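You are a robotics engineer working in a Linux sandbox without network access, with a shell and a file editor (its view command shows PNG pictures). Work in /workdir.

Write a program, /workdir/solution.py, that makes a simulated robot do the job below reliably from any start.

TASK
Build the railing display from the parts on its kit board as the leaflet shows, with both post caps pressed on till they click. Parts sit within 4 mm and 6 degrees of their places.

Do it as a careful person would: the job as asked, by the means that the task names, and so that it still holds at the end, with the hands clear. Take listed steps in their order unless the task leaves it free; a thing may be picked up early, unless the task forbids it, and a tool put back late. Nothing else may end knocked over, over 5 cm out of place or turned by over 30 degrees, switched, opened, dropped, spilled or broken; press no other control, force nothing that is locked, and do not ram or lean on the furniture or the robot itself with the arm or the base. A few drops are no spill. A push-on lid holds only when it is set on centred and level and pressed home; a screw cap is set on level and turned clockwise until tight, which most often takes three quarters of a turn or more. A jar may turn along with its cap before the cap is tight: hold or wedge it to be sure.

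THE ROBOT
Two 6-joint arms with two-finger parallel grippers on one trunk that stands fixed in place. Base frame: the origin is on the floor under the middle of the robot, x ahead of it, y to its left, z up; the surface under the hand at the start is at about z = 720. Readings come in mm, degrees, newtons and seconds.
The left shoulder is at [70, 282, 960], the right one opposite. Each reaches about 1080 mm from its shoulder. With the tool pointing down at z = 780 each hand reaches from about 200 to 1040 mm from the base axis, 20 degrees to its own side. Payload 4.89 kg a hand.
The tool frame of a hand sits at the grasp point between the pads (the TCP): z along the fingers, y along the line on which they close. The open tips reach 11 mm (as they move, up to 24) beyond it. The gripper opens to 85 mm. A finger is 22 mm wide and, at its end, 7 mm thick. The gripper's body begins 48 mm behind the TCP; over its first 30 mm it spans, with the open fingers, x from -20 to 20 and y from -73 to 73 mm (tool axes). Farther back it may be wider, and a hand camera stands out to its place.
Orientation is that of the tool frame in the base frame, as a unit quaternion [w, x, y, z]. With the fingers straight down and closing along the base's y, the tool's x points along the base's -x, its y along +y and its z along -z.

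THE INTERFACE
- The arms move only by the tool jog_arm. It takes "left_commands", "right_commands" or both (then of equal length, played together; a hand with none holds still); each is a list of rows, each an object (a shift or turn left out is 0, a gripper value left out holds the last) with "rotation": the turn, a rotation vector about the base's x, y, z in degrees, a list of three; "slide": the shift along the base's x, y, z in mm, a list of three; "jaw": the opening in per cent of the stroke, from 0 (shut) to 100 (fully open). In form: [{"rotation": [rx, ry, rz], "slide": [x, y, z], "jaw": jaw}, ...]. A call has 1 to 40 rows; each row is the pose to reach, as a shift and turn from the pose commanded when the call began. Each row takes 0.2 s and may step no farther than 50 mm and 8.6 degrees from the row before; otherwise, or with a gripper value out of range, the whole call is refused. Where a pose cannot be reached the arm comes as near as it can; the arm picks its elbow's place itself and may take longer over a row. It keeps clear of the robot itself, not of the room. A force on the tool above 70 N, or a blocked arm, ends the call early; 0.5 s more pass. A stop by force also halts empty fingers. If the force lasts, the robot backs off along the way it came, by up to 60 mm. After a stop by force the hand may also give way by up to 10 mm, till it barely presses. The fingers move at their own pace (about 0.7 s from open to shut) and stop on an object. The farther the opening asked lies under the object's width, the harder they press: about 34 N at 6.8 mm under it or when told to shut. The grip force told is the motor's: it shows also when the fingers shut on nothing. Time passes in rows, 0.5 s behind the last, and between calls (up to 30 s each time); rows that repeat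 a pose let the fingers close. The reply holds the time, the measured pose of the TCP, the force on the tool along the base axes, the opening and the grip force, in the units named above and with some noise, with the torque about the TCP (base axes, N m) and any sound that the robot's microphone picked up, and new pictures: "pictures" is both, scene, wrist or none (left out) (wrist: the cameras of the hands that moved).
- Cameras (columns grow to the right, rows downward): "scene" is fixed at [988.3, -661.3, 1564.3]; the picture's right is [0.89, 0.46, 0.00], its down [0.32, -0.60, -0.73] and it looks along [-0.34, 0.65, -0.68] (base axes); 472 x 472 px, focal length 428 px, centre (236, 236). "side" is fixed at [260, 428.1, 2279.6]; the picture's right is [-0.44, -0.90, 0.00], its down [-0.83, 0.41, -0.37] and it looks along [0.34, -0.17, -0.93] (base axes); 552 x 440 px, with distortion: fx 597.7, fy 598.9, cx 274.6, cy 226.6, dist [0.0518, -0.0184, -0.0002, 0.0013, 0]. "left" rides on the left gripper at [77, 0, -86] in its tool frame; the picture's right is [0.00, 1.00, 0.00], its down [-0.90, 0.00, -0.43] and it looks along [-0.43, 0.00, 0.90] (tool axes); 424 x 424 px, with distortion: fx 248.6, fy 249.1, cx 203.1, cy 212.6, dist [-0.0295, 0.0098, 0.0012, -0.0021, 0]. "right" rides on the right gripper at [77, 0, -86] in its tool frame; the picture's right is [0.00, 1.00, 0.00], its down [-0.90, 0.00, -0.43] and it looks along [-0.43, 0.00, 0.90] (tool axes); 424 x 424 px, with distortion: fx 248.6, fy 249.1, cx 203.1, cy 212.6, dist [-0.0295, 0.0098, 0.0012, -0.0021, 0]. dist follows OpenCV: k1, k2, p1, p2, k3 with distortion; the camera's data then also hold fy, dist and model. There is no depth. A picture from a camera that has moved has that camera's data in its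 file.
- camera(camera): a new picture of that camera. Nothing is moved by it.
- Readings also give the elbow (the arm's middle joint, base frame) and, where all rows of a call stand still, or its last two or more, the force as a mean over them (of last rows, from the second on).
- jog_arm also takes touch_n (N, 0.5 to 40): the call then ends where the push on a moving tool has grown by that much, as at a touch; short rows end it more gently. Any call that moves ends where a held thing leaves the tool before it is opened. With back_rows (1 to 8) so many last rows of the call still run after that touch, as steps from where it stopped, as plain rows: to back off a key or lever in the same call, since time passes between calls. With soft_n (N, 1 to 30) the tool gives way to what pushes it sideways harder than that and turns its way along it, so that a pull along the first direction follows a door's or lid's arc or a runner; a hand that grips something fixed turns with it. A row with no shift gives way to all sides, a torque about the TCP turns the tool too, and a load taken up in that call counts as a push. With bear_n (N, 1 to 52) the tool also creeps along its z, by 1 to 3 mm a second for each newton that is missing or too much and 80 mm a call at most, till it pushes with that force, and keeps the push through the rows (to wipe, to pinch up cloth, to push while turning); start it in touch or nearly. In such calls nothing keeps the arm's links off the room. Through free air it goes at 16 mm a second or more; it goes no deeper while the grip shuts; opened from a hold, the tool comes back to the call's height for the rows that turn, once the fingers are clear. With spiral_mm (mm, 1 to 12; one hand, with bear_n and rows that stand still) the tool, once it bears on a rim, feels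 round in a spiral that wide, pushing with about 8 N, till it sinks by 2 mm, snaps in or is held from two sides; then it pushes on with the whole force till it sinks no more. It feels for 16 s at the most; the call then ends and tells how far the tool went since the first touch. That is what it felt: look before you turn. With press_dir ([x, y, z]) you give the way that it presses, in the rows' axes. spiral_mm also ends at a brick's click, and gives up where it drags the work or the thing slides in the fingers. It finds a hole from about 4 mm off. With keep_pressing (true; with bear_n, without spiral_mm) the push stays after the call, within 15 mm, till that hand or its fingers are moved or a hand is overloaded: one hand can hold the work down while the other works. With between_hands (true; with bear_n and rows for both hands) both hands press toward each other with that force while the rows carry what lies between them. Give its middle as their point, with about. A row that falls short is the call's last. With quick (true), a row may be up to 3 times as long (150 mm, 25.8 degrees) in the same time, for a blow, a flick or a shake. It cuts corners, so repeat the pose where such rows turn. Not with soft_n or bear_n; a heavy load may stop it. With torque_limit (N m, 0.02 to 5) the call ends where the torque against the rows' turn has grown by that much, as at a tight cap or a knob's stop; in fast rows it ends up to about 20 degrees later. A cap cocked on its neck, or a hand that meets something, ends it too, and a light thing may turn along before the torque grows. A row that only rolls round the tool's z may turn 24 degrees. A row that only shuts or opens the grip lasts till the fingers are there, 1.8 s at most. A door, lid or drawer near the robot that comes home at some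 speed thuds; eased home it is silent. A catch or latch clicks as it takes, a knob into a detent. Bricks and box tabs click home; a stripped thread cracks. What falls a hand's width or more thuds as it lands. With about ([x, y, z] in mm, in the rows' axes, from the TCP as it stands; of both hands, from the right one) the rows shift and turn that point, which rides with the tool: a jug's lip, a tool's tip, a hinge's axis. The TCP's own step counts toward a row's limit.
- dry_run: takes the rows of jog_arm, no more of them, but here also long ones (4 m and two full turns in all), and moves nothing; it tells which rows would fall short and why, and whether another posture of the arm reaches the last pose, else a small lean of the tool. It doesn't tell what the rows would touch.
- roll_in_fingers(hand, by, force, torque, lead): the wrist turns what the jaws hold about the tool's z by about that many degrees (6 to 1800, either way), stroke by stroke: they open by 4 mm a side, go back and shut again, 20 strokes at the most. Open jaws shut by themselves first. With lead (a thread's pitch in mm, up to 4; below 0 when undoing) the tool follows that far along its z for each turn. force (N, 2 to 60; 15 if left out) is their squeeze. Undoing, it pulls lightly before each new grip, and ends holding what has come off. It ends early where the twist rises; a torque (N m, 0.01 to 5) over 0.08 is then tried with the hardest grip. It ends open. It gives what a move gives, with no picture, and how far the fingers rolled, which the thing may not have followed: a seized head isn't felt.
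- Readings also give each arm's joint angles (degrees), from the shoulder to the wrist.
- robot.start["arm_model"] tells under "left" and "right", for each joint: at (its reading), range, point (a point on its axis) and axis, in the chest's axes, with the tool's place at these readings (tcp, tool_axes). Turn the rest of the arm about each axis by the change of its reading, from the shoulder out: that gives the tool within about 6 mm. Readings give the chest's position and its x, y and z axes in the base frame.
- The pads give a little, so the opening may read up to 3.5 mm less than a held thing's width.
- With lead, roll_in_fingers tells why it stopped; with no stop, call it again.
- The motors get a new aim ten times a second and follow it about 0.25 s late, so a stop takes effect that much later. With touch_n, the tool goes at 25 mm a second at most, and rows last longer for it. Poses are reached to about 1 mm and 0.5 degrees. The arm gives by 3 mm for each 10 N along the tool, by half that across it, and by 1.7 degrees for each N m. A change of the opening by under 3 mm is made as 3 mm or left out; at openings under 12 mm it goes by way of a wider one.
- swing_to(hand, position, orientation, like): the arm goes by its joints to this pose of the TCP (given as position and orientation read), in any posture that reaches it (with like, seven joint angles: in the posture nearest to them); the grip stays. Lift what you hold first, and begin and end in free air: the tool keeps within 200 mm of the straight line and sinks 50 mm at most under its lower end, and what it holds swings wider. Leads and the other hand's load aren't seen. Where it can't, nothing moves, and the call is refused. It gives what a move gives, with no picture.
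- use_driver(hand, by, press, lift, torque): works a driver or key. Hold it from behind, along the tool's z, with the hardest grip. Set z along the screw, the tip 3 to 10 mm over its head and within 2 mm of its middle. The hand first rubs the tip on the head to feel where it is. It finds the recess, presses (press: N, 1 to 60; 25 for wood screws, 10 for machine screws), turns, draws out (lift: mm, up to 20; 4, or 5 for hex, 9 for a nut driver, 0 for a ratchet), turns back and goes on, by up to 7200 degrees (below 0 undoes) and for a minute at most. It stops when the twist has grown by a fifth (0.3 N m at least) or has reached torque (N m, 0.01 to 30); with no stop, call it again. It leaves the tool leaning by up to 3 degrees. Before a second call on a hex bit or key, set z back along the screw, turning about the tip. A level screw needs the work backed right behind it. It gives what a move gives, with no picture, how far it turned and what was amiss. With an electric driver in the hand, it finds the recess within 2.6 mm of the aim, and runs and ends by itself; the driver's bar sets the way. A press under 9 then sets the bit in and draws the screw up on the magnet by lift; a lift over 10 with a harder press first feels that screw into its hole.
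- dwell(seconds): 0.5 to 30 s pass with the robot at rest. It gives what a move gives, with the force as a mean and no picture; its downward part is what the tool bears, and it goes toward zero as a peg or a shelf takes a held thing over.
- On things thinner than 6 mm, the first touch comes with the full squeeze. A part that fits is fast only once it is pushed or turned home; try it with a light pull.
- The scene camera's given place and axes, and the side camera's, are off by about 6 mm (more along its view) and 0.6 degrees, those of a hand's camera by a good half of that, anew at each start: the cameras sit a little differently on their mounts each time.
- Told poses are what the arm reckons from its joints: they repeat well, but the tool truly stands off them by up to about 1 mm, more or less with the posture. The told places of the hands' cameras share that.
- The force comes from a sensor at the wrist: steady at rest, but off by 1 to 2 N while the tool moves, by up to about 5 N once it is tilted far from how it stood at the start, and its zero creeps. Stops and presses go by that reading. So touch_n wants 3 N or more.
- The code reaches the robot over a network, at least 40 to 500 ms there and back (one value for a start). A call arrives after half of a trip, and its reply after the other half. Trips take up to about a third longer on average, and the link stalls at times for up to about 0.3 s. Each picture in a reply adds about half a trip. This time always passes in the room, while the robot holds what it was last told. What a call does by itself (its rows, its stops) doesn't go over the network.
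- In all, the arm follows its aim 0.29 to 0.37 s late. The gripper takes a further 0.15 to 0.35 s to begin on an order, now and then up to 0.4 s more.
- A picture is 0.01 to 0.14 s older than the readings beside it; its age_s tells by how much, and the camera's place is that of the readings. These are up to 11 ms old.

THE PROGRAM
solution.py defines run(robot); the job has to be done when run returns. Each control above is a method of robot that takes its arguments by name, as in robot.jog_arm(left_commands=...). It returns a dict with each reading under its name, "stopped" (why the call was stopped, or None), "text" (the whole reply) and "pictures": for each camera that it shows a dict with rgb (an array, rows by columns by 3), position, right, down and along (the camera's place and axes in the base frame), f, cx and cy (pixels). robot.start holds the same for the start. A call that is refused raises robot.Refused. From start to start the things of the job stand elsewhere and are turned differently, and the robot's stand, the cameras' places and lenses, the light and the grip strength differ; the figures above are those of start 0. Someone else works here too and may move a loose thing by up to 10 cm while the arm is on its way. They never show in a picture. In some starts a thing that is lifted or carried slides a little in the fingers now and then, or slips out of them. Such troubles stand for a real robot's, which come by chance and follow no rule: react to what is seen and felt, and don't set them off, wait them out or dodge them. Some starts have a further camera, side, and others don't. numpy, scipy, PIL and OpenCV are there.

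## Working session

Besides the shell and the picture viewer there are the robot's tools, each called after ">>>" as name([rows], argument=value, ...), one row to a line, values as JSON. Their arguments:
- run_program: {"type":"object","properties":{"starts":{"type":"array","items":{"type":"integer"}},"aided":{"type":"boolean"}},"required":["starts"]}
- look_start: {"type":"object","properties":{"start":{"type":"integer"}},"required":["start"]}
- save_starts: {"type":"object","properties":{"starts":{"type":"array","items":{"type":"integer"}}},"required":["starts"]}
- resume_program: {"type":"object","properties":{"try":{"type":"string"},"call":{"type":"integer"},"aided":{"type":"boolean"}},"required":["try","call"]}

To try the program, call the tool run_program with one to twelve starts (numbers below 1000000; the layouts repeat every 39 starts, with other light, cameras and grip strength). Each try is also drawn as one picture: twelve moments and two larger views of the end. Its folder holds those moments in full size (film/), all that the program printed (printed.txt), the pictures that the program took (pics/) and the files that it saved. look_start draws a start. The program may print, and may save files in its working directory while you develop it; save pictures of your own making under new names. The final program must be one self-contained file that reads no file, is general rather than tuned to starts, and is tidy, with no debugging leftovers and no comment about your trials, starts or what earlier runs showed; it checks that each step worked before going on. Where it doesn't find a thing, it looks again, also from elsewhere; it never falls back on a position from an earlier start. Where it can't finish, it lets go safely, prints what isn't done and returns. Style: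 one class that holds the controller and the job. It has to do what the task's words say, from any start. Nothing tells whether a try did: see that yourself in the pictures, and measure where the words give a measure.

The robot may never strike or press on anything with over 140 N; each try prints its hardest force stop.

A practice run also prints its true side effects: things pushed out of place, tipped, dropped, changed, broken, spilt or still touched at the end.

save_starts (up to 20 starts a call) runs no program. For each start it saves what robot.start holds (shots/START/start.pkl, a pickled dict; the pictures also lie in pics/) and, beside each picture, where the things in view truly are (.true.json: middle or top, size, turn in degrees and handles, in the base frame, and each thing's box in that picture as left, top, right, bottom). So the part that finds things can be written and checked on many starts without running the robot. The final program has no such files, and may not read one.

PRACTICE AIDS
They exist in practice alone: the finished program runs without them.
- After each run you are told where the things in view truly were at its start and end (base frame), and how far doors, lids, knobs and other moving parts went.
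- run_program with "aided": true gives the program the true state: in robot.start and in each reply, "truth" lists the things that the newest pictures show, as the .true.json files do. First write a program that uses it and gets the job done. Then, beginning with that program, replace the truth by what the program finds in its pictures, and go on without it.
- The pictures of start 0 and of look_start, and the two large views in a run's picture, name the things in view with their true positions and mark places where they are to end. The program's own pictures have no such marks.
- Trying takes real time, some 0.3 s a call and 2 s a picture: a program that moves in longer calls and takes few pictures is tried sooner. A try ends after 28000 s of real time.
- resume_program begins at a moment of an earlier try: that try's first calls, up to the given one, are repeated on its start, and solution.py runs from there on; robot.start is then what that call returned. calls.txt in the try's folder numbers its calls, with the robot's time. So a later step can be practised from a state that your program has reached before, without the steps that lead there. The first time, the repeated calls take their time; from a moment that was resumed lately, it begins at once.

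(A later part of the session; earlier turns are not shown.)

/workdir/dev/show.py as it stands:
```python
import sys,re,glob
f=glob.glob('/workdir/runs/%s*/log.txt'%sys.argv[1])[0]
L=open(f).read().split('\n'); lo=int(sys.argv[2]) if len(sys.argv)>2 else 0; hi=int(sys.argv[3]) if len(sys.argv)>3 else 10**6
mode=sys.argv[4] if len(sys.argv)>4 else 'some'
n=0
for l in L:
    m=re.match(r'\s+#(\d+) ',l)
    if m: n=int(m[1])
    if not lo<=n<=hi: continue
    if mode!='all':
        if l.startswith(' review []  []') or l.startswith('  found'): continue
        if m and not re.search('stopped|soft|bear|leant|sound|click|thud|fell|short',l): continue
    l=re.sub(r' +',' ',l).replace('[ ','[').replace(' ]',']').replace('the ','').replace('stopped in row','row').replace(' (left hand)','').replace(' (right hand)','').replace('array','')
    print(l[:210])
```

>>> run_program(starts=[8,10,19,38,7,25,31,37,3,33], aided=true)

```text
start 8: the program ran to its end; ended at 389 s after 168 calls; force stops 0; side effects: none; picture: runs/013_start8/film.png
truly, at the start (base frame, mm): white trim collar middle [808.0, 483.0, 740.0], turned -94.0 degrees; bracketed post sleeve middle [926.0, -190.0, 841.0], turned -54.0 degrees; white trim collar middle [791.0, 691.0, 738.0], turned 7.0 degrees; bracketed post sleeve middle [1040.0, -342.0, 752.0], turned -83.0 degrees; white rail support middle [927.0, 674.0, 753.0], turned 100.0 degrees; white bottom rail middle [713.0, 503.0, 746.0], turned -90.0 degrees; silver guide rail middle [710.0, 107.0, 742.0], turned -105.0 degrees; black baluster middle [808.0, -93.0, 804.0], turned -90.0 degrees; black baluster middle [808.0, -140.0, 804.0], turned -90.0 degrees; black baluster middle [808.0, -187.0, 804.0], turned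 -90.0 degrees; black baluster middle [808.0, -234.0, 804.0], turned -90.0 degrees; black baluster middle [808.0, -281.0, 804.0], turned -90.0 degrees; cedar hand rail middle [703.0, -207.0, 744.0], turned -87.0 degrees; black post cap middle [892.0, 456.0, 748.0], turned 176.0 degrees; black post cap middle [918.0, 568.0, 748.0], turned -85.0 degrees; railing display base middle [863.0, 183.0, 800.0], turned -90.0 degrees
truly, at the end (base frame, mm): white trim collar middle [864.0, 13.0, 768.0], turned -90.0 degrees; bracketed post sleeve middle [863.0, 344.0, 869.0], turned -90.0 degrees; white trim collar middle [863.0, 353.0, 768.0], turned -90.0 degrees; bracketed post sleeve middle [1040.0, -342.0, 752.0], turned -83.0 degrees; white rail support middle [927.0, 674.0, 753.0], turned 100.0 degrees; white bottom rail middle [713.0, 503.0, 746.0], turned -90.0 degrees; silver guide rail middle [710.0, 107.0, 742.0], turned -105.0 degrees; black baluster middle [808.0, -93.0, 804.0], turned -90.0 degrees; black baluster middle [808.0, -140.0, 804.0], turned -90.0 degrees; black baluster middle [808.0, -187.0, 804.0], turned -90.0 degrees; black baluster middle [808.0, -234.0, 804.0], turned -90.0 degrees; black baluster middle [808.0, -281.0, 804.0], turned -90.0 degrees; cedar hand rail middle [703.0, -207.0, 744.0], turned -87.0 degrees; black post cap middle [892.0, 456.0, 748.0], turned 176.0 degrees; black post cap middle [918.0, 568.0, 748.0], turned -85.0 degrees; vice jaw middle [582.0, -580.0, 950.0], slid to -0.0 (shut 0.0, open 80.0)
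truly, parts that move: vice jaw slides from 0 (shut) to 80 (open) mm: -0 at the start, -0 to -0 on the way, -0 at the end
sleeve: no hand can take it where it lies; trying again
sleeve: no hand can take it where it lies; trying again
sleeve: no hand can take it where it lies; trying again
sleeve: no hand can take it where it lies; trying again
sleeve: no hand can take it where it lies; trying again
sleeve: no hand can take it where it lies; trying again
sleeve: no hand can take it where it lies; trying again
sleeve: no hand can take it where it lies; trying again
Not done: a sleeve is not put in; a support is not put in; a bottom rail is not put in; a guide rail is not put in; a baluster is not put in; a baluster is not put in; a baluster is not put in; a baluster is not put in; a baluster is not put in; a hand rail is not put in; a cap is not put in; a cap is not put in

start 10: the program ran to its end; ended at 1115 s after 429 calls; force stops 0; side effects: none; picture: runs/013_start10/film.png
truly, at the start (base frame, mm): white trim collar middle [799.0, 492.0, 740.0], turned -45.0 degrees; bracketed post sleeve middle [919.0, -139.0, 841.0], turned -14.0 degrees; white trim collar middle [787.0, 628.0, 740.0], turned -51.0 degrees; bracketed post sleeve middle [1083.0, -266.0, 757.0], turned 16.0 degrees; white rail support middle [948.0, 637.0, 753.0], turned 151.0 degrees; white bottom rail middle [693.0, 481.0, 746.0], turned -95.0 degrees; silver guide rail middle [713.0, 183.0, 742.0], turned -90.0 degrees; black baluster middle [808.0, -93.0, 804.0], turned -90.0 degrees; black baluster middle [808.0, -140.0, 804.0], turned -90.0 degrees; black baluster middle [808.0, -187.0, 804.0], turned -90.0 degrees; black baluster middle [808.0, -234.0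, 804.0], turned -90.0 degrees; black baluster middle [808.0, -281.0, 804.0], turned -90.0 degrees; cedar hand rail middle [722.0, -166.0, 744.0], turned -92.0 degrees; black post cap middle [873.0, 736.0, 737.0], turned 17.0 degrees; black post cap middle [925.0, 529.0, 748.0], turned -10.0 degrees; vice jaw middle [583.0, -580.0, 950.0], slid to -0.0 (shut 0.0, open 80.0)
truly, at the end (base frame, mm): white trim collar middle [863.0, 353.0, 768.0], turned -90.0 degrees; bracketed post sleeve middle [863.0, 344.0, 869.0], turned -90.0 degrees; white trim collar middle [863.0, 13.0, 768.0], turned 0.0 degrees; bracketed post sleeve middle [863.0, 21.0, 869.0], turned 90.0 degrees; white rail support middle [864.0, 183.0, 781.0], turned 135.0 degrees; white bottom rail middle [863.0, 182.0, 819.0], turned -90.0 degrees; silver guide rail middle [863.0, 183.0, 945.0], turned 90.0 degrees; black baluster middle [863.0, 277.0, 882.0], turned -90.0 degrees; black baluster middle [863.0, 229.0, 882.0], turned -30.0 degrees; black baluster middle [862.0, 182.0, 907.0], turned -44.0 degrees; black baluster middle [808.0, -234.0, 804.0], turned -90.0 degrees; black baluster middle [808.0, -281.0, 804.0], turned -90.0 degrees; cedar hand rail middle [722.0, -166.0, 744.0], turned -92.0 degrees; black post cap middle [873.0, 736.0, 737.0], turned 17.0 degrees; black post cap middle [925.0, 529.0, 748.0], turned -10.0 degrees; vice jaw middle [583.0, -580.0, 950.0], slid to -0.0 (shut 0.0, open 80.0)
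truly, parts that move: vice jaw slides from 0 (shut) to 80 (open) mm: -0 at the start, -0 to -0 on the way, -0 at the end
collar: the collar slipped out of the fingers; trying again
collar: the collar is no longer where it was; trying again
baluster: it sits askew; trying again
baluster: there is no place to set the baluster down; trying again
baluster: there is no place to set the baluster down; trying again
baluster: there is no place to set the baluster down; trying again
baluster: there is no place to set the baluster down; trying again
baluster: there is no place to set the baluster down; trying again
baluster: there is no place to set the baluster down; trying again
baluster: there is no place to set the baluster down; trying again
Not done: a baluster is not put in; a baluster is not put in; a baluster is not put in; a hand rail is not put in; a cap is not put in; a cap is not put in

start 19: the program ran to its end; ended at 1088 s after 477 calls; force stops 0; side effects: none; picture: runs/013_start19/film.png
truly, at the start (base frame, mm): white trim collar middle [756.0, 465.0, 740.0], turned -82.0 degrees; bracketed post sleeve middle [1022.0, -50.0, 763.0], turned 0.0 degrees; white trim collar middle [746.0, 626.0, 740.0], turned -114.0 degrees; bracketed post sleeve middle [876.0, -308.0, 841.0], turned -104.0 degrees; white rail support middle [827.0, 714.0, 742.0], turned 54.0 degrees; white bottom rail middle [663.0, 503.0, 746.0], turned -90.0 degrees; silver guide rail middle [636.0, 196.0, 742.0], turned 99.0 degrees; black baluster middle [758.0, -93.0, 804.0], turned -90.0 degrees; black baluster middle [758.0, -140.0, 804.0], turned -90.0 degrees; black baluster middle [758.0, -187.0, 804.0], turned -90.0 degrees; black baluster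 middle [758.0, -234.0, 804.0], turned -90.0 degrees; black baluster middle [758.0, -281.0, 804.0], turned -90.0 degrees; cedar hand rail middle [668.0, -137.0, 744.0], turned -90.0 degrees; black post cap middle [881.0, 483.0, 748.0], turned -117.0 degrees; black post cap middle [868.0, 568.0, 748.0], turned -85.0 degrees; railing display base middle [813.0, 183.0, 800.0], turned -90.0 degrees
truly, at the end (base frame, mm): white trim collar middle [813.0, 353.0, 768.0], turned 0.0 degrees; bracketed post sleeve middle [813.0, 21.0, 869.0], turned 90.0 degrees; white trim collar middle [813.0, 13.0, 768.0], turned 90.0 degrees; bracketed post sleeve middle [814.0, 343.0, 869.0], turned -90.0 degrees; white rail support middle [814.0, 183.0, 781.0], turned -18.0 degrees; white bottom rail middle [814.0, 182.0, 819.0], turned -90.0 degrees; silver guide rail middle [814.0, 182.0, 945.0], turned 90.0 degrees; black baluster middle [814.0, 275.0, 882.0], turned -90.0 degrees; black baluster middle [814.0, 229.0, 882.0], turned -13.0 degrees; black baluster middle [813.0, 182.0, 882.0], turned -30.0 degrees; black baluster middle [814.0, 135.0, 882.0], turned -8.0 degrees; black baluster middle [814.0, 88.0, 882.0], turned -45.0 degrees; cedar hand rail middle [814.0, 182.0, 957.0], turned -90.0 degrees; black post cap middle [813.0, 352.0, 986.0], turned 91.0 degrees; black post cap middle [813.0, 12.0, 986.0], turned -90.0 degrees; vice jaw middle [532.0, -580.0, 950.0], slid to -0.0 (shut 0.0, open 80.0)
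truly, parts that move: vice jaw slides from 0 (shut) to 80 (open) mm: -0 at the start, -0 to -0 on the way, -0 at the end
sleeve: the sleeve is no longer where it was; trying again
The railing display is built and both caps have clicked.

start 38: the program ran to its end; ended at 310 s after 111 calls; force stops 0; side effects: none; picture: runs/013_start38/film.png
truly, at the start (base frame, mm): white trim collar middle [850.0, 455.0, 740.0], turned 92.0 degrees; bracketed post sleeve middle [865.0, -162.0, 841.0], turned -66.0 degrees; white trim collar middle [872.0, 742.0, 729.0], turned -100.0 degrees; bracketed post sleeve middle [1035.0, -239.0, 748.0], turned 92.0 degrees; white rail support middle [764.0, 457.0, 753.0], turned 95.0 degrees; white bottom rail middle [663.0, 503.0, 746.0], turned -90.0 degrees; silver guide rail middle [663.0, 183.0, 742.0], turned -90.0 degrees; black baluster middle [758.0, -93.0, 804.0], turned -90.0 degrees; black baluster middle [758.0, -140.0, 804.0], turned -90.0 degrees; black baluster middle [758.0, -187.0, 804.0], turned -90.0 degrees; black baluster middle [758.0, -234.0, 804.0], turned -90.0 degrees; black baluster middle [758.0, -281.0, 804.0], turned -90.0 degrees; cedar hand rail middle [643.0, -180.0, 744.0], turned 101.0 degrees; black post cap middle [767.0, 694.0, 745.0], turned 4.0 degrees; black post cap middle [866.0, 583.0, 748.0], turned -93.0 degrees; railing kit board middle [768.0, 183.0, 740.0], turned -90.0 degrees
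truly, at the end (base frame, mm): white trim collar middle [814.0, 354.0, 768.0], turned 90.0 degrees; bracketed post sleeve middle [865.0, -162.0, 841.0], turned -66.0 degrees; white trim collar middle [872.0, 742.0, 729.0], turned -100.0 degrees; bracketed post sleeve middle [1035.0, -239.0, 748.0], turned 92.0 degrees; white rail support middle [764.0, 457.0, 753.0], turned 95.0 degrees; white bottom rail middle [663.0, 503.0, 746.0], turned -90.0 degrees; silver guide rail middle [663.0, 183.0, 742.0], turned -90.0 degrees; black baluster middle [758.0, -93.0, 804.0], turned -90.0 degrees; black baluster middle [758.0, -140.0, 804.0], turned -90.0 degrees; black baluster middle [758.0, -187.0, 804.0], turned -90.0 degrees; black baluster middle [758.0, -234.0, 804.0], turned -90.0 degrees; black baluster middle [758.0, -281.0, 804.0], turned -90.0 degrees; cedar hand rail middle [643.0, -180.0, 744.0], turned 101.0 degrees; black post cap middle [767.0, 694.0, 745.0], turned 4.0 degrees; black post cap middle [866.0, 583.0, 748.0], turned -93.0 degrees; vice jaw middle [532.0, -580.0, 950.0], slid to -0.0 (shut 0.0, open 80.0)
truly, parts that move: vice jaw slides from 0 (shut) to 80 (open) mm: -0 at the start, -0 to -0 on the way, -0 at the end
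collar: the collar slipped out of the fingers; trying again
collar: it has shifted in the fingers; trying again
collar: there is no place to set the collar down; trying again
collar: there is no place to set the collar down; trying again
collar: there is no place to set the collar down; trying again
collar: there is no place to set the collar down; trying again
collar: there is no place to set the collar down; trying again
collar: there is no place to set the collar down; trying again
Not done: a collar is not put in; a collar is not put in; a sleeve is not put in; a sleeve is not put in; a support is not put in; a bottom rail is not put in; a guide rail is not put in; a baluster is not put in; a baluster is not put in; a baluster is not put in; a baluster is not put in; a baluster is not put in; a hand rail is not put in; a cap is not put in; a cap is not put in

start 7: the program ran to its end; ended at 1281 s after 537 calls; force stops 0; side effects: none; picture: runs/013_start7/film.png
truly, at the start (base frame, mm): white trim collar middle [758.0, 483.0, 740.0], turned -94.0 degrees; bracketed post sleeve middle [859.0, -146.0, 841.0], turned 72.0 degrees; white trim collar middle [756.0, 633.0, 740.0], turned -3.0 degrees; bracketed post sleeve middle [885.0, -377.0, 828.0], turned 12.0 degrees; white rail support middle [909.0, 703.0, 742.0], turned -23.0 degrees; white bottom rail middle [663.0, 503.0, 746.0], turned -90.0 degrees; silver guide rail middle [644.0, 160.0, 742.0], turned -72.0 degrees; black baluster middle [758.0, -93.0, 804.0], turned -90.0 degrees; black baluster middle [758.0, -140.0, 804.0], turned -90.0 degrees; black baluster middle [758.0, -187.0, 804.0], turned -90.0 degrees; black baluster middle [758.0, -234.0, 804.0],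 turned -90.0 degrees; black baluster middle [758.0, -281.0, 804.0], turned -90.0 degrees; cedar hand rail middle [658.0, -216.0, 744.0], turned -102.0 degrees; black post cap middle [868.0, 473.0, 748.0], turned -95.0 degrees; black post cap middle [868.0, 568.0, 748.0], turned -85.0 degrees; railing display base middle [813.0, 183.0, 800.0], turned -90.0 degrees
truly, at the end (base frame, mm): white trim collar middle [813.0, 13.0, 768.0], turned -91.0 degrees; bracketed post sleeve middle [813.0, 343.0, 869.0], turned -90.0 degrees; white trim collar middle [813.0, 352.0, 768.0], turned 0.0 degrees; bracketed post sleeve middle [813.0, 22.0, 869.0], turned 90.0 degrees; white rail support middle [813.0, 183.0, 781.0], turned -98.0 degrees; white bottom rail middle [813.0, 183.0, 819.0], turned 90.0 degrees; silver guide rail middle [813.0, 183.0, 945.0], turned 90.0 degrees; black baluster middle [812.0, 276.0, 882.0], turned -104.0 degrees; black baluster middle [813.0, 230.0, 882.0], turned -44.0 degrees; black baluster middle [813.0, 183.0, 882.0], turned -44.0 degrees; black baluster middle [813.0, 135.0, 882.0], turned -30.0 degrees; black baluster middle [813.0, 89.0, 882.0], turned -45.0 degrees; cedar hand rail middle [812.0, 183.0, 957.0], turned -90.0 degrees; black post cap middle [813.0, 352.0, 986.0], turned -90.0 degrees; black post cap middle [813.0, 12.0, 988.0], turned -90.0 degrees; vice jaw middle [532.0, -580.0, 950.0], slid to -0.0 (shut 0.0, open 80.0)
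truly, parts that move: vice jaw slides from 0 (shut) to 80 (open) mm: -0 at the start, -0 to -0 on the way, -0 at the end
The railing display is built and both caps have clicked.

start 25: the program ran to its end; ended at 1113 s after 376 calls; force stops 0; side effects: none; picture: runs/013_start25/film.png
truly, at the start (base frame, mm): white trim collar middle [758.0, 533.0, 740.0], turned -94.0 degrees; bracketed post sleeve middle [903.0, -178.0, 841.0], turned -169.0 degrees; white trim collar middle [811.0, 729.0, 740.0], turned -34.0 degrees; bracketed post sleeve middle [878.0, -336.0, 829.0], turned -83.0 degrees; white rail support middle [912.0, 686.0, 753.0], turned 53.0 degrees; white bottom rail middle [663.0, 553.0, 746.0], turned -90.0 degrees; silver guide rail middle [663.0, 233.0, 742.0], turned -90.0 degrees; black baluster middle [758.0, -43.0, 804.0], turned -90.0 degrees; black baluster middle [758.0, -90.0, 804.0], turned -90.0 degrees; black baluster middle [758.0, -137.0, 804.0], turned -90.0 degrees; black baluster middle [758.0, -184.0, 804.0], turned -90.0 degrees; black baluster middle [758.0, -231.0, 804.0], turned -90.0 degrees; cedar hand rail middle [639.0, -118.0, 744.0], turned -98.0 degrees; black post cap middle [861.0, 516.0, 748.0], turned -72.0 degrees; black post cap middle [868.0, 618.0, 748.0], turned -85.0 degrees; vice jaw middle [532.0, -530.0, 950.0], slid to -0.0 (shut 0.0, open 80.0)
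truly, at the end (base frame, mm): white trim collar middle [813.0, 403.0, 768.0], turned -90.0 degrees; bracketed post sleeve middle [813.0, 394.0, 869.0], turned -91.0 degrees; white trim collar middle [813.0, 63.0, 768.0], turned -90.0 degrees; bracketed post sleeve middle [878.0, -336.0, 829.0], turned -83.0 degrees; white rail support middle [912.0, 686.0, 753.0], turned 53.0 degrees; white bottom rail middle [663.0, 553.0, 746.0], turned -90.0 degrees; silver guide rail middle [663.0, 233.0, 742.0], turned -90.0 degrees; black baluster middle [758.0, -43.0, 804.0], turned -90.0 degrees; black baluster middle [758.0, -90.0, 804.0], turned -90.0 degrees; black baluster middle [758.0, -137.0, 804.0], turned -90.0 degrees; black baluster middle [758.0, -184.0, 804.0], turned -90.0 degrees; black baluster middle [758.0, -231.0, 804.0], turned -90.0 degrees; cedar hand rail middle [639.0, -118.0, 744.0], turned -98.0 degrees; black post cap middle [861.0, 516.0, 748.0], turned -72.0 degrees; black post cap middle [868.0, 618.0, 748.0], turned -85.0 degrees; vice jaw middle [532.0, -530.0, 950.0], slid to -0.0 (shut 0.0, open 80.0)
truly, parts that move: vice jaw slides from 0 (shut) to 80 (open) mm: -0 at the start, -0 to -0 on the way, -0 at the end
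sleeve: the sleeve is no longer where it was; trying again
sleeve: it is nowhere to be seen; trying again
sleeve: the sleeve is no longer where it was; trying again
sleeve: it is nowhere to be seen; trying again
Not done: a sleeve is not put in; a support is not put in; a bottom rail is not put in; a guide rail is not put in; a baluster is not put in; a baluster is not put in; a baluster is not put in; a baluster is not put in; a baluster is not put in; a hand rail is not put in; a cap is not put in; a cap is not put in

start 31: the program ran to its end; ended at 1614 s after 516 calls; force stops 0; side effects: none; picture: runs/013_start31/film.png
truly, at the start (base frame, mm): white trim collar middle [739.0, 460.0, 740.0], turned 81.0 degrees; bracketed post sleeve middle [888.0, -385.0, 828.0], turned -90.0 degrees; white trim collar middle [806.0, 582.0, 740.0], turned 179.0 degrees; bracketed post sleeve middle [821.0, -120.0, 841.0], turned -65.0 degrees; white rail support middle [719.0, 707.0, 732.0], turned 176.0 degrees; white bottom rail middle [663.0, 503.0, 746.0], turned -90.0 degrees; silver guide rail middle [663.0, 183.0, 742.0], turned -90.0 degrees; black baluster middle [758.0, -93.0, 804.0], turned -90.0 degrees; black baluster middle [758.0, -140.0, 804.0], turned -90.0 degrees; black baluster middle [758.0, -187.0, 804.0], turned -90.0 degrees; black baluster middle [758.0, -234.0, 804.0], turned -90.0 degrees; black baluster middle [758.0, -281.0, 804.0], turned -90.0 degrees; cedar hand rail middle [633.0, -246.0, 744.0], turned 85.0 degrees; black post cap middle [868.0, 473.0, 748.0], turned -95.0 degrees; black post cap middle [881.0, 715.0, 738.0], turned -13.0 degrees; vice jaw middle [532.0, -580.0, 950.0], slid to -0.0 (shut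 0.0, open 80.0)
truly, at the end (base frame, mm): white trim collar middle [814.0, 12.0, 768.0], turned 0.0 degrees; bracketed post sleeve middle [888.0, -385.0, 828.0], turned -90.0 degrees; white trim collar middle [812.0, 352.0, 768.0], turned -180.0 degrees; bracketed post sleeve middle [813.0, 344.0, 869.0], turned -90.0 degrees; white rail support middle [719.0, 707.0, 732.0], turned 176.0 degrees; white bottom rail middle [663.0, 503.0, 746.0], turned -90.0 degrees; silver guide rail middle [663.0, 183.0, 742.0], turned -90.0 degrees; black baluster middle [758.0, -93.0, 804.0], turned -90.0 degrees; black baluster middle [758.0, -140.0, 804.0], turned -90.0 degrees; black baluster middle [758.0, -187.0, 804.0], turned -90.0 degrees; black baluster middle [758.0, -234.0, 804.0], turned -90.0 degrees; black baluster middle [758.0, -281.0, 804.0], turned -90.0 degrees; cedar hand rail middle [633.0, -246.0, 744.0], turned 85.0 degrees; black post cap middle [868.0, 473.0, 748.0], turned -95.0 degrees; black post cap middle [881.0, 715.0, 738.0], turned -13.0 degrees; vice jaw middle [532.0, -580.0, 950.0], slid to -0.0 (shut 0.0, open 80.0)
truly, parts that move: vice jaw slides from 0 (shut) to 80 (open) mm: -0 at the start, -0 to -0 on the way, -0 at the end
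collar: the collar slipped out of the fingers; trying again
collar: the fingers met something on their way to the collar; trying again
collar: the collar slipped out of the fingers; trying again
sleeve: it is nowhere to be seen; trying again
sleeve: it is nowhere to be seen; trying again
Not done: a sleeve is not put in; a support is not put in; a bottom rail is not put in; a guide rail is not put in; a baluster is not put in; a baluster is not put in; a baluster is not put in; a baluster is not put in; a baluster is not put in; a hand rail is not put in; a cap is not put in; a cap is not put in

start 37: the program ran to its end; ended at 730 s after 246 calls; force stops 0; side effects: none; picture: runs/013_start37/film.png
truly, at the start (base frame, mm): white trim collar middle [752.0, 505.0, 740.0], turned -95.0 degrees; bracketed post sleeve middle [855.0, -368.0, 831.0], turned 86.0 degrees; white trim collar middle [720.0, 610.0, 740.0], turned 12.0 degrees; bracketed post sleeve middle [753.0, -385.0, 828.0], turned 180.0 degrees; white rail support middle [828.0, 733.0, 742.0], turned -48.0 degrees; white bottom rail middle [595.0, 573.0, 735.0], turned 90.0 degrees; silver guide rail middle [663.0, 183.0, 742.0], turned -90.0 degrees; black baluster middle [758.0, -93.0, 804.0], turned -90.0 degrees; black baluster middle [758.0, -140.0, 804.0], turned -90.0 degrees; black baluster middle [758.0, -187.0, 804.0], turned -90.0 degrees; black baluster middle [758.0, -234.0, 804.0], turned -90.0 degrees; black baluster middle [758.0, -281.0, 804.0], turned -90.0 degrees; cedar hand rail middle [618.0, -142.0, 739.0], turned -87.0 degrees; black post cap middle [845.0, 481.0, 748.0], turned 16.0 degrees; black post cap middle [886.0, 584.0, 748.0], turned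 164.0 degrees; vice jaw middle [532.0, -580.0, 950.0], slid to -0.0 (shut 0.0, open 80.0)
truly, at the end (base frame, mm): white trim collar middle [813.0, 353.0, 768.0], turned -89.0 degrees; bracketed post sleeve middle [855.0, -368.0, 831.0], turned 86.0 degrees; white trim collar middle [813.0, 13.0, 768.0], turned -90.0 degrees; bracketed post sleeve middle [753.0, -385.0, 828.0], turned 180.0 degrees; white rail support middle [828.0, 733.0, 742.0], turned -48.0 degrees; white bottom rail middle [595.0, 573.0, 735.0], turned 90.0 degrees; silver guide rail middle [663.0, 183.0, 742.0], turned -90.0 degrees; black baluster middle [758.0, -93.0, 804.0], turned -90.0 degrees; black baluster middle [758.0, -140.0, 804.0], turned -90.0 degrees; black baluster middle [758.0, -187.0, 804.0], turned -90.0 degrees; black baluster middle [758.0, -234.0, 804.0], turned -90.0 degrees; black baluster middle [758.0, -281.0, 804.0], turned -90.0 degrees; cedar hand rail middle [618.0, -142.0, 739.0], turned -87.0 degrees; black post cap middle [845.0, 481.0, 748.0], turned 16.0 degrees; black post cap middle [886.0, 584.0, 748.0], turned 164.0 degrees; vice jaw middle [532.0, -580.0, 950.0], slid to -0.0 (shut 0.0, open 80.0)
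truly, parts that move: vice jaw slides from 0 (shut) to 80 (open) mm: -0 at the start, -0 to -0 on the way, -0 at the end
sleeve: it is nowhere to be seen; trying again
sleeve: it is nowhere to be seen; trying again
Not done: a sleeve is not put in; a sleeve is not put in; a support is not put in; a bottom rail is not put in; a guide rail is not put in; a baluster is not put in; a baluster is not put in; a baluster is not put in; a baluster is not put in; a baluster is not put in; a hand rail is not put in; a cap is not put in; a cap is not put in

start 3: the program ran to its end; ended at 921 s after 429 calls; force stops 0; side effects: none; picture: runs/013_start3/film.png
truly, at the start (base frame, mm): white trim collar middle [819.0, 522.0, 740.0], turned -118.0 degrees; bracketed post sleeve middle [896.0, -134.0, 841.0], turned 123.0 degrees; white trim collar middle [799.0, 654.0, 740.0], turned -137.0 degrees; bracketed post sleeve middle [903.0, -308.0, 841.0], turned -14.0 degrees; white rail support middle [947.0, 695.0, 742.0], turned 79.0 degrees; white bottom rail middle [713.0, 503.0, 746.0], turned -90.0 degrees; silver guide rail middle [728.0, 181.0, 742.0], turned 75.0 degrees; black baluster middle [808.0, -93.0, 804.0], turned -90.0 degrees; black baluster middle [808.0, -140.0, 804.0], turned -90.0 degrees; black baluster middle [808.0, -187.0, 804.0], turned -90.0 degrees; black baluster middle [808.0, -234.0, 804.0], turned -90.0 degrees; black baluster middle [808.0, -281.0, 804.0], turned -90.0 degrees; cedar hand rail middle [721.0, -182.0, 744.0], turned 104.0 degrees; black post cap middle [991.0, 293.0, 744.0], turned -94.0 degrees; black post cap middle [918.0, 568.0, 748.0], turned -85.0 degrees
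truly, at the end (base frame, mm): white trim collar middle [863.0, 13.0, 768.0], turned -180.0 degrees; bracketed post sleeve middle [864.0, 344.0, 869.0], turned -90.0 degrees; white trim collar middle [864.0, 353.0, 768.0], turned -180.0 degrees; bracketed post sleeve middle [863.0, 22.0, 869.0], turned 91.0 degrees; white rail support middle [864.0, 183.0, 781.0], turned 19.0 degrees; white bottom rail middle [863.0, 182.0, 819.0], turned 89.0 degrees; silver guide rail middle [863.0, 183.0, 945.0], turned 90.0 degrees; black baluster middle [864.0, 277.0, 882.0], turned -90.0 degrees; black baluster middle [864.0, 230.0, 882.0], turned -49.0 degrees; black baluster middle [864.0, 183.0, 882.0], turned -45.0 degrees; black baluster middle [863.0, 136.0, 882.0], turned -48.0 degrees; black baluster middle [863.0, 89.0, 882.0], turned -61.0 degrees; cedar hand rail middle [863.0, 182.0, 957.0], turned 90.0 degrees; black post cap middle [863.0, 353.0, 988.0], turned -89.0 degrees; black post cap middle [863.0, 13.0, 986.0], turned -89.0 degrees; vice jaw middle [582.0, -580.0, 950.0], slid to -0.0 (shut 0.0, open 80.0)
truly, parts that move: vice jaw slides from 0 (shut) to 80 (open) mm: -0 at the start, -0 to -0 on the way, -0 at the end
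The railing display is built and both caps have clicked.

start 33: the program ran to its end; ended at 1224 s after 444 calls; force stops 0; side effects: none; picture: runs/013_start33/film.png
truly, at the start (base frame, mm): white trim collar middle [743.0, 564.0, 740.0], turned -112.0 degrees; bracketed post sleeve middle [864.0, -53.0, 841.0], turned -96.0 degrees; white trim collar middle [745.0, 782.0, 740.0], turned 75.0 degrees; bracketed post sleeve middle [833.0, -186.0, 841.0], turned 11.0 degrees; white rail support middle [856.0, 815.0, 742.0], turned 142.0 degrees; white bottom rail middle [629.0, 610.0, 746.0], turned 96.0 degrees; silver guide rail middle [663.0, 283.0, 742.0], turned -90.0 degrees; black baluster middle [758.0, 7.0, 804.0], turned -90.0 degrees; black baluster middle [758.0, -40.0, 804.0], turned -90.0 degrees; black baluster middle [758.0, -87.0, 804.0], turned -90.0 degrees; black baluster middle [758.0, -134.0, 804.0], turned -90.0 degrees; black baluster middle [758.0, -181.0, 804.0], turned -90.0 degrees; cedar hand rail middle [707.0, -145.0, 744.0], turned -88.0 degrees; black post cap middle [891.0, 597.0, 748.0], turned 176.0 degrees; black post cap middle [839.0, 700.0, 748.0], turned 176.0 degrees; vice jaw middle [532.0, -480.0, 950.0], slid to -0.0 (shut 0.0, open 80.0)
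truly, at the end (base frame, mm): white trim collar middle [813.0, 113.0, 768.0], turned -90.0 degrees; bracketed post sleeve middle [814.0, 444.0, 869.0], turned -90.0 degrees; white trim collar middle [813.0, 454.0, 768.0], turned 0.0 degrees; bracketed post sleeve middle [813.0, 122.0, 869.0], turned 90.0 degrees; white rail support middle [814.0, 283.0, 781.0], turned 68.0 degrees; white bottom rail middle [814.0, 284.0, 819.0], turned -90.0 degrees; silver guide rail middle [813.0, 284.0, 945.0], turned 90.0 degrees; black baluster middle [814.0, 378.0, 882.0], turned -60.0 degrees; black baluster middle [814.0, 331.0, 882.0], turned -61.0 degrees; black baluster middle [814.0, 284.0, 882.0], turned -90.0 degrees; black baluster middle [814.0, 237.0, 882.0], turned -45.0 degrees; black baluster middle [813.0, 190.0, 882.0], turned -60.0 degrees; cedar hand rail middle [813.0, 283.0, 957.0], turned -90.0 degrees; black post cap middle [813.0, 113.0, 986.0], turned -180.0 degrees; black post cap middle [814.0, 453.0, 988.0], turned 0.0 degrees; railing display base middle [813.0, 283.0, 800.0], turned -90.0 degrees
truly, parts that move: vice jaw slides from 0 (shut) to 80 (open) mm: -0 at the start, -0 to -0 on the way, -0 at the end
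hand rail: the hand rail slipped out of the fingers; trying again
the right hand fell short: None
there is no clear way for the right hand
The railing display is built and both caps have clicked.
```

```bash
cd /workdir; for s in 7 3 33 19; do echo == $s; awk '/=== STEP cap/{n++} n>=1' runs/013_start$s/log.txt | grep -E "STEP|soft|bear|touch6 .*w0|snap|click|inspect|measure" | sed 's/  */ /g; s/stopped in row/row/; s/drift.*//' | cut -c1-170 | tail -14; done
```

```text
== 7
 #494 t1187 l n13 touch9.0 soft3 p[813.9 351.4 999.3] f[-0.4 1.2 4.5] w60.1 
 #499 t1197 l n12 touch6 p[ 813.1 352.5 1028.7] f[-0.5 0.5 0.3] w0.0 row 12 (left hand): TOUCH 
 #500 t1201 l n12 bear40 p[ 812.9 352.8 1027.1] f[-3.9 1.2 40. ] w0.0 heard: snap
 measure #504 cap at [ 0.2 169.9 255.6] sup 0.77 tint 0.86 seen 129 vs truth [0.4 0.7 0.7] yaw -0.3/-90 tilt 0.1/0 
 inspect cap misfit 0.1 [-0.1 -0.1 -0.1] views 2
=== STEP cap [ 0. -170. 238.] call 504 real 1043 cpu 189
 measure #513 cap at [ 55.1 385.6 62.7] sup 0.66 tint 0.79 seen 75 vs truth [0.4 0.4 0.9] yaw 5.0/-85 tilt 0.3/0 
 measure #518 cap at [ -0.5 -169.9 274. ] sup 0.70 tint 0.91 seen 114 vs truth [ 0.1 -0.1 -0.1] yaw 0.0/-90 tilt 0.3/0 
 #522 t1247 l n13 touch9.0 soft3 p[809.8 12.5 998.2] f[-0.1 1.3 3.4] w60.1 
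 #523 t1249 l n1 jaw72 p[809.8 12.5 998.3] f[-0.8 0.8 -1.6] w71.9 heard: snap
 #527 t1257 l n12 touch6 p[ 815.4 12.8 1030.6] f[-0.5 0.7 -0.1] w0.0 row 12 (left hand): TOUCH 
 measure #531 cap at [ 0. -170.1 257. ] sup 0.85 tint 0.88 seen 130 vs truth [-0.4 0.7 -0.1] yaw 0.0/-90 tilt 0.4/0 
 inspect cap misfit 0.1 [-0. 0. -0.] views 2
PRINT The railing display is built and both caps have clicked.
== 3
 #385 t814 l n12 touch9.0 soft3 p[860.3 353. 998.6] f[1. 0.7 7.1] w60.0 
 #386 t815 l n1 jaw72 p[860.3 353. 998.7] f[0.9 0.2 1.9] w72.0 heard: snap
 #390 t824 l n12 touch6 p[ 863.8 354.9 1029.4] f[0. 0.7 1.7] w0.0 row 12 (left hand): TOUCH 
 measure #394 cap at [ 0.1 170.8 256.9] sup 0.78 tint 0.91 seen 161 vs truth [0.9 1.3 0.1] yaw 0.7/-89 tilt 0.3/0 
 inspect cap misfit 0.1 [-0. -0. -0.] views 2
=== STEP cap [ 0. -170. 238.] call 394 real 666 cpu 52
 measure #403 cap at [ 54.4 387.2 62.6] sup 0.71 tint 0.79 seen 77 vs truth [0.4 0.9 1.1] yaw 5.0/-85 tilt 0.1/0 
 measure #408 cap at [ -1.4 -169.8 274.8] sup 0.72 tint 0.91 seen 119 vs truth [0.1 0.7 0.6] yaw 0.8/-89 tilt 0.3/0 
 #412 t869 l n12 touch9.0 soft3 p[861.7 13.1 999. ] f[0.6 0.7 6.1] w60.0 
 #417 t879 l n12 touch6 p[ 865.5 13.1 1031.2] f[0.8 0. 2.7] w0.0 row 12 (left hand): TOUCH 
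 #418 t882 l n12 bear40 p[ 864.8 13. 1029.8] f[ 0.5 0.3 40.2] w0.0 heard: snap
 measure #422 cap at [ -0.5 -169.4 256.1] sup 0.83 tint 0.95 seen 127 vs truth [-0. 1.1 0.8] yaw 0.5/-89 tilt 0.2/0 
 inspect cap misfit 0.2 [-0. -0.1 -0.1] views 2
PRINT The railing display is built and both caps have clicked.
== 33
 #399 t1098 l n12 touch9.0 soft3 p[813.8 451.1 999. ] f[-0.7 -1.8 2.7] w60.0 
 #400 t1099 l n1 jaw72 p[813.8 451. 996.4] f[ 0.3 -1.2 0.2] w72.0 heard: snap
 #404 t1109 l n12 touch6 p[ 813.3 453. 1029.2] f[ 0.3 -1.7 0.2] w0.0 row 12 (left hand): TOUCH 
 measure #408 cap at [ 0.4 169.5 256.7] sup 0.78 tint 0.74 seen 161 vs truth [-1. -0.5 -0.1] yaw 0.5/0 tilt 0.4/0 
 inspect cap misfit 0.2 [-0. 0. -0.2] views 2
=== STEP cap [ 0. -170. 238.] call 408 real 813 cpu 54
 measure #417 cap at [ 78.7 314.4 62.5] sup 0.57 tint 0.72 seen 79 vs truth [ 0.1 0.8 -0.1] yaw 86.0/176 tilt 0.3/0 
 measure #422 cap at [ -1.1 -170.4 274.9] sup 0.69 tint 0.91 seen 114 vs truth [0.1 0.7 0.6] yaw 0.3/-180 tilt 0.6/0 
 #426 t1170 l n12 touch9.0 soft3 p[809.6 112.9 998.6] f[-0.8 0.9 3.6] w60.0 
 #431 t1182 l n12 touch6 p[ 812.3 113.2 1029.1] f[-0.3 -1.7 0.3] w0.0 row 12 (left hand): TOUCH 
 #432 t1186 l n12 bear40 p[ 811.7 113.1 1027.9] f[-0.4 -1.5 39.4] w0.0 heard: snap
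 measure #436 cap at [ -0.5 -169.7 255.8] sup 0.78 tint 0.91 seen 127 vs truth [-0.3 0.4 0.5] yaw 0.4/-180 tilt 0.1/0 
 inspect cap misfit 0.2 [-0.1 0.2 -0.1] views 2
PRINT The railing display is built and both caps have clicked.
== 19
 #433 t986 l n13 touch9.0 soft3 p[813. 351.6 999.3] f[0. 0.5 6.2] w59.9 
 #438 t997 l n12 touch6 p[ 813.5 351.7 1028.6] f[-0.3 -0.2 0.9] w0.0 row 12 (left hand): TOUCH 
 #439 t1000 l n12 bear40 p[ 813.1 352. 1027.2] f[-3.3 0.7 41.2] w0.0 heard: snap
 measure #443 cap at [ -0.4 169.7 255.7] sup 0.79 tint 0.83 seen 160 vs truth [0.7 0.3 0.9] yaw 0.7/91 tilt 0.2/0 
 inspect cap misfit 0.1 [-0.1 -0.1 -0.1] views 2
=== STEP cap [ 0. -170. 238.] call 443 real 776 cpu 70
 measure #452 cap at [ 54.8 385.4 63. ] sup 0.68 tint 0.80 seen 78 vs truth [0.8 0.2 0.4] yaw 5.0/-85 tilt 0.1/0 
 measure #457 cap at [ -1.4 -171.1 274.5] sup 0.74 tint 0.92 seen 108 vs truth [ 0.6 -0.5 0.3] yaw -0.5/-90 tilt 0.4/0 
 #461 t1050 l n12 touch9.0 soft3 p[811. 12.7 998.5] f[ 0.9 -0.5 5.7] w59.9 
 #466 t1060 l n12 touch6 p[ 815.7 11.9 1030.6] f[ 1. -0.2 1.3] w0.0 row 12 (left hand): TOUCH 
 #467 t1063 l n12 bear40 p[ 815.2 11.4 1029.1] f[ 1.6 1.1 40. ] w0.0 heard: snap
 measure #471 cap at [ -0.6 -170.8 255.9] sup 0.82 tint 0.93 seen 124 vs truth [ 0.4 -0.3 0.7] yaw -0.3/-90 tilt 0.2/0 
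 inspect cap misfit 0.1 [-0. 0. -0.1] views 2
PRINT The railing display is built and both caps have clicked.
```

```bash
cd /workdir && grep -n "PRINT baluster: it sits" runs/013_start10/log.txt | head -1; python dev/show.py 013_start10 330 400 | grep -v "^ measure.*baluster at \[-55" | sed 's/drift.*//' | head -50 | cut -c1-170
```

```text
465:PRINT baluster: it sits askew; trying again
 #334 t832 l n12 touch9.0 soft3 p[862.3 185.9 971.4] f[-1.1 0.9 -0.1] w30.0 
 measure #338 guide rail at [-0.6 -0. 213.5] sup 0.80 tint 0.91 seen 240 vs truth [0.2 1.7 -0.5] yaw 90.2/90 tilt 0.4/0 
 inspect guide rail misfit 1.4 [-0.4 0.2 -0.7] views 2
=== STEP baluster [0. 94. 78.] call 338 real 619 cpu 63
PICK left baluster at [-54.7 -276.4 72.1] sup 0.80 tint 0.79 seen 225 vs truth [-0.1 0.3 -0.7] yaw -0.0/-90 tilt 0.0/0 grasp [-3.9 1. 151.8] z [0.5 -0.1 -0.9] x [-0.8 0.2
 review [('bal', ([1.3, 0.4, -0.2, -0. , 0.3, -0.])), ('bal', ([0.4, 1.1, 0.1, 0.2, 0.3, -0.]))] []
 measure #347 baluster at [-54.9 -276. 117.2] sup 0.86 tint 0.87 seen 62 vs truth [-0.4 0.7 -0.6] yaw -0.4/-90 tilt 0.6/0 
 grip change [-0.3 -0.5 -0.5 -0. 0.1 0.]
 measure #352 baluster at [-0.9 94.9 305.3] sup 0.86 tint 0.95 seen 112 vs truth [-0.1 0.7 0.3] yaw 0.4/-89 tilt 1.3/1 
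 grip change [-0.1 0.5 -0.5 0.1 -0.4 -0.]
 #356 t892 l n36 touch6.0 soft3 p[857.3 278.3 984.9] f[-2.6 0.9 2.2] w15.6 
 measure #360 baluster at [-0.1 93.8 150.9] sup 0.77 tint 0.71 seen 56 vs truth [-0.3 0.5 -0.1] yaw -0.0/-90 tilt 0.7/0 
 inspect baluster misfit 1.7 [0.4 0.6 0.1] views 2
=== STEP baluster [0. 47. 78.] call 360 real 653 cpu 66
PICK left baluster at [-54.2 -322.3 72.2] sup 0.78 tint 0.71 seen 229 vs truth [0.4 1.4 -0.6] yaw -0.0/-90 tilt 0.1/0 grasp [-2. 3.5 151.8] z [0.2 -0.4 -0.9] x [-0.4 0.8 
 grip change [0.5 -0.6 -2. 0.2 -0.8 -0.1]
 measure #374 baluster at [-0.4 47.1 305.] sup 0.86 tint 0.95 seen 111 vs truth [-0.6 0.9 -0.] yaw 0.1/-30 tilt 0.6/1 
 grip change [-1. 0.7 0.8 0. 0.3 -0.]
 #378 t947 l n36 touch6.0 soft3 p[858.4 230.8 985.5] f[-2.4 0.7 1.6] w16.0 
 measure #382 baluster at [-0.4 46.3 150.6] sup 0.80 tint 0.76 seen 55 vs truth [0.4 1. -0.4] yaw -0.0/-30 tilt 0.4/0 
 inspect baluster misfit 1.2 [-0.5 -0.2 -0.] views 2
=== STEP baluster [0. 0. 78.] call 382 real 690 cpu 69
PICK left baluster at [-54.2 -369.4 72.2] sup 0.77 tint 0.72 seen 191 vs truth [0.3 1.3 -0.6] yaw -0.0/-90 tilt 0.2/0 grasp [-8. 8. 152.3] z [0.5 -0.5 -0.7] x [-0.5 0.5 -
 measure #391 baluster at [-53.7 -368.1 116.3] sup 0.83 tint 0.86 seen 50 vs truth [-0.1 1.6 8.6] yaw 0.3/-90 tilt 5.5/1 
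 grip change [-3.8 -0.5 4.6 -0.4 4.8 0.4]
 measure #396 baluster at [0.6 0.6 297.7] sup 0.88 tint 0.95 seen 112 vs truth [-0.6 1.4 -0.3] yaw 0.1/-45 tilt 5.7/6 
 grip change [10.1 0.6 2.1 0.1 -4.8 -0.1]
 #400 t1002 l n36 touch6.0 soft3 p[851.7 183.7 995.7] f[-2.7 1. 2.5] w15.2 
```

```bash
cd /workdir && python dev/show.py 013_start10 386 420 all | sed 's/drift.*//' | sed -n 3,38p | cut -c1-150; ls runs/013_start10/o39* runs/013_start10/o40*
```

```text
 #389 t973 l n1 jaw0 p[800.9 -177.5 882.8] f[-4.8 1.4 1.] w15.6 
 #390 t975 l n5 p[801.2 -177.6 927.8] f[-4.8 1.4 1.3] w15.6 
 measure #391 baluster at [-53.7 -368.1 116.3] sup 0.83 tint 0.86 seen 50 vs truth [-0.1 1.6 8.6] yaw 0.3/-90 tilt 5.5/1 
 grip change [-3.8 -0.5 4.6 -0.4 4.8 0.4]
 #392 t983 l n28 p[843.2 184.7 1115.1] f[-3.4 -0.2 4.5] w15.2 
 #393 t988 r n23 p[766. 16.7 1043.8] f[-1.2 0.5 2.4] w68.4 
 measure #396 baluster at [0.6 0.6 297.7] sup 0.88 tint 0.95 seen 112 vs truth [-0.6 1.4 -0.3] yaw 0.1/-45 tilt 5.7/6 
 grip change [10.1 0.6 2.1 0.1 -4.8 -0.1]
 #397 t992 l n3 p[850.9 184.8 1123.4] f[-3.2 0.7 0.5] w15.2 
 #398 t993 l n1 p[850.8 184.6 1123.5] f[-3.3 0.7 0.7] w15.2 
 #399 t994 l n1 p[850.8 184.7 1123.5] f[-3.3 0.8 0.8] w15.2 
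 #400 t1002 l n36 touch6.0 soft3 p[851.7 183.7 995.7] f[-2.7 1. 2.5] w15.2 
 #401 t1004 l n1 jaw28 p[851.7 183.6 995.6] f[-2.8 0.8 3.] w27.2 
 #402 t1006 l n6 p[803.2 183.8 1045.9] f[-2.8 0.6 1.8] w27.2 
 measure #404 baluster at [-1.3 -0.3 175.5] sup 0.77 tint 0.89 seen 97 vs truth [-0.6 1.4 -0.5] yaw -0.0/-44 tilt 1.8/2 
 #405 t1010 l n1 jaw85 p[803.3 183.8 1045.8] f[-2.5 0.4 2.2] w85.2 
 #406 t1016 l n27 p[863. 288.9 1029.2] f[-5.4 0.5 -0.6] w85.2 
 measure #407 baluster at [-1.3 -0.4 175.6] sup 0.79 tint 0.81 seen 116 vs truth [-0.6 1.3 -0.3] yaw -0.0/-44 tilt 1.8/2 
 #408 t1018 r n1 jaw85 p[766.2 16.6 1043.8] f[-1.3 0.8 2.5] w85.2 
 #409 t1027 r n39 p[862.6 78.3 1028.6] f[-0.3 0. 1.4] w85.2 
 measure #410 baluster at [-1.3 -0.5 175.8] sup 0.78 tint 0.83 seen 135 vs truth [-0.6 1.3 -0.2] yaw -0.0/-44 tilt 1.9/2 
 inspect baluster misfit 25.6 [-1.4 0.1 25.1] views 4
PRINT baluster: it sits askew; trying again
=== STEP baluster [0. 0. 78.] call 410 real 739 cpu 73
PICK left baluster at [-53.5 -417.3 72.3] sup 0.79 tint 0.66 seen 213 vs truth [1. 0.4 -0.5] yaw -0.0/-90 tilt 0.4/0 grasp [-8. 8. 152.3] z [0.5 -0.5 
 #411 t1037 r n28 p[480.1 -399.7 1149.8] f[1. 1.1 0.5] w85.2 
 #412 t1038 l n1 jaw28 p[863. 288.8 1029.2] f[-5. 0.6 -0.4] w27.2 
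 #413 t1048 l n40 p[778.1 -198.1 1039.8] f[-4.1 1.5 1.5] w27.2 
 #414 t1050 l n5 p[765.2 -190.3 931.9] f[-4. 0.9 2.1] w27.2 
 review [] []
 #416 t1051 l n1 p[772.7 -197.5 921.4] f[-4.8 2. 1.7] w27.2 
 #417 t1055 l n12 touch6 p[800.3 -225. 882.9] f[-4.7 0.8 1.9] w27.2 
 #418 t1057 l n1 jaw0 p[800.4 -224.9 883.1] f[-5. 0.8 1.7] w15.6 
 #419 t1059 l n5 p[800.6 -224.9 927.7] f[-4.9 1.3 1.] w15.6 
 measure #420 baluster at [-53.4 -417.4 117.1] sup 0.84 tint 0.85 seen 58 vs truth [1.1 0.3 -0.7] yaw -0.2/-90 tilt 1.4/0 
 grip change [-1.9 -0.3 1.9 -0. 1.7 0.]
runs/013_start10/o391_baluster.jpg
runs/013_start10/o396_baluster.jpg
runs/013_start10/o404_baluster.jpg
runs/013_start10/o407_baluster.jpg
```

```bash
cd /workdir && python dev/show.py 013_start38 55 200 | sed 's/drift.*//' | grep -v "^=== STEP\|SETDOWN\|no place" | head -30 | cut -c1-190; python dev/show.py 013_start38 95 200 all | grep "#" | tail -9 | cut -c1-150
```

```text
 missing [] cpu 40
PICK left collar at [38.2 278.4 8.8] sup 0.83 tint 0.89 seen 515 vs truth [-0.3 -0. -0.2] yaw 2.1/92 tilt 0.1/0 grasp [0. 30.1 22.4] z [0. -0.5 -0.9] x [0. -0.9 0.5]
 review [('cap', ([-0.3, 1.1, 0.3, -0.4, 0.3, 0.1])), ('sup', ([0.2, 1.3, 0.6, 0.2, 0.7, -0.])), ('col', ([-0.1, 0.3, -0.8, 1.2, 0.6, -0.]))] []
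 measure #89 collar at [38.3 278.8 53.3] sup 0.55 tint 0.78 seen 114 vs truth [0.9 0.4 -0.7] yaw 2.0/92 tilt 0.9/0 
 grip change [-0.5 -0.4 0.3 -0.1 1.9 0.2]
 measure #94 collar at [-0.3 169.4 157.1] sup 0.61 tint 0.89 seen 139 vs truth [0.3 -0. -0.9] yaw -0.3/90 tilt 1.2/1 
 grip change [0.4 0.1 0.8 0.2 1.3 0.2]
 measure #100 collar at [-0.7 172.5 44.6] sup 0.74 tint 0.90 seen 82 vs truth [-0.3 2.1 1.6] yaw 0.4/90 tilt 6.0/2 
 grip change [0.7 0.3 -4.9 0.2 -6.2 -0.3]
PRINT collar: it has shifted in fingers; trying again
 #103 t285 l n40 touch5 p[813.6 382.3 783.1] f[1.3 -2.5 1.4] w73.9 row 27: TOUCH 
PRINT Not done: a collar is not put in; a collar is not put in; a sleeve is not put in; a sleeve is not put in; a support is not put in; a bottom rail is not put in; a guide rail is not put 
END real 305 cpu 43

 #101 t269 l n20 p[813.5 383.2 903.3] f[0.9 -2.5 1.2] w73.9 
 #102 t277 r n35 p[480.1 -400.4 1150.3] f[0.5 0.1 -0.5] w85.1 
 #103 t285 l n40 touch5 p[813.6 382.3 783.1] f[1.3 -2.5 1.4] w73.9 row 27: TOUCH 
 #104 t287 l n1 jaw85 p[813.9 383.5 783.2] f[1. -2.5 1.8] w84.8 
 #105 t289 l n6 p[813.4 414.8 845.9] f[1.3 -2.5 1.2] w84.8 
 #106 t292 l n9 p[749. 423.4 1051.5] f[1.8 -4.1 2.9] w84.8 
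 #108 t298 r n22 p[727.7 35.3 1130.1] f[-0.3 -0.6 -1.1] w85.1 
 #110 t305 l n27 p[519.8 449.8 1100.3] f[0.7 -0.5 0.] w84.8 
 #111 t310 r n22 p[480.7 -399.8 1149.7] f[0.2 0. -0.4] w85.1 
```

```bash
cd /workdir && python dev/show.py 013_start38 0 56 | sed 's/drift.*//' | cut -c1-170 | tail -9; python - <<'E'
import cv2,glob,numpy as np
a=cv2.imread('/workdir/runs/013_start38/o100_collar.jpg'); b=cv2.imread('/workdir/runs/013_start38/o094_collar.jpg')
cv2.imwrite('/workdir/v/t.jpg',np.hstack([a[120:560,100:540],a[100:540,736:1176],b[120:560,100:540]]))
E
```

```text
 route left None cpu 0.3
 route left None cpu 0.5
 route left None cpu 0.5
 route left None cpu 0.5
 route left None cpu 0.4
 route left None cpu 0.4
 route left None cpu 0.3
 review [('sle', ([-0.7, 0.5, -0.5, 1.5, 0.1, 0.7]))] []
 missing ['collar'] cpu 37
```

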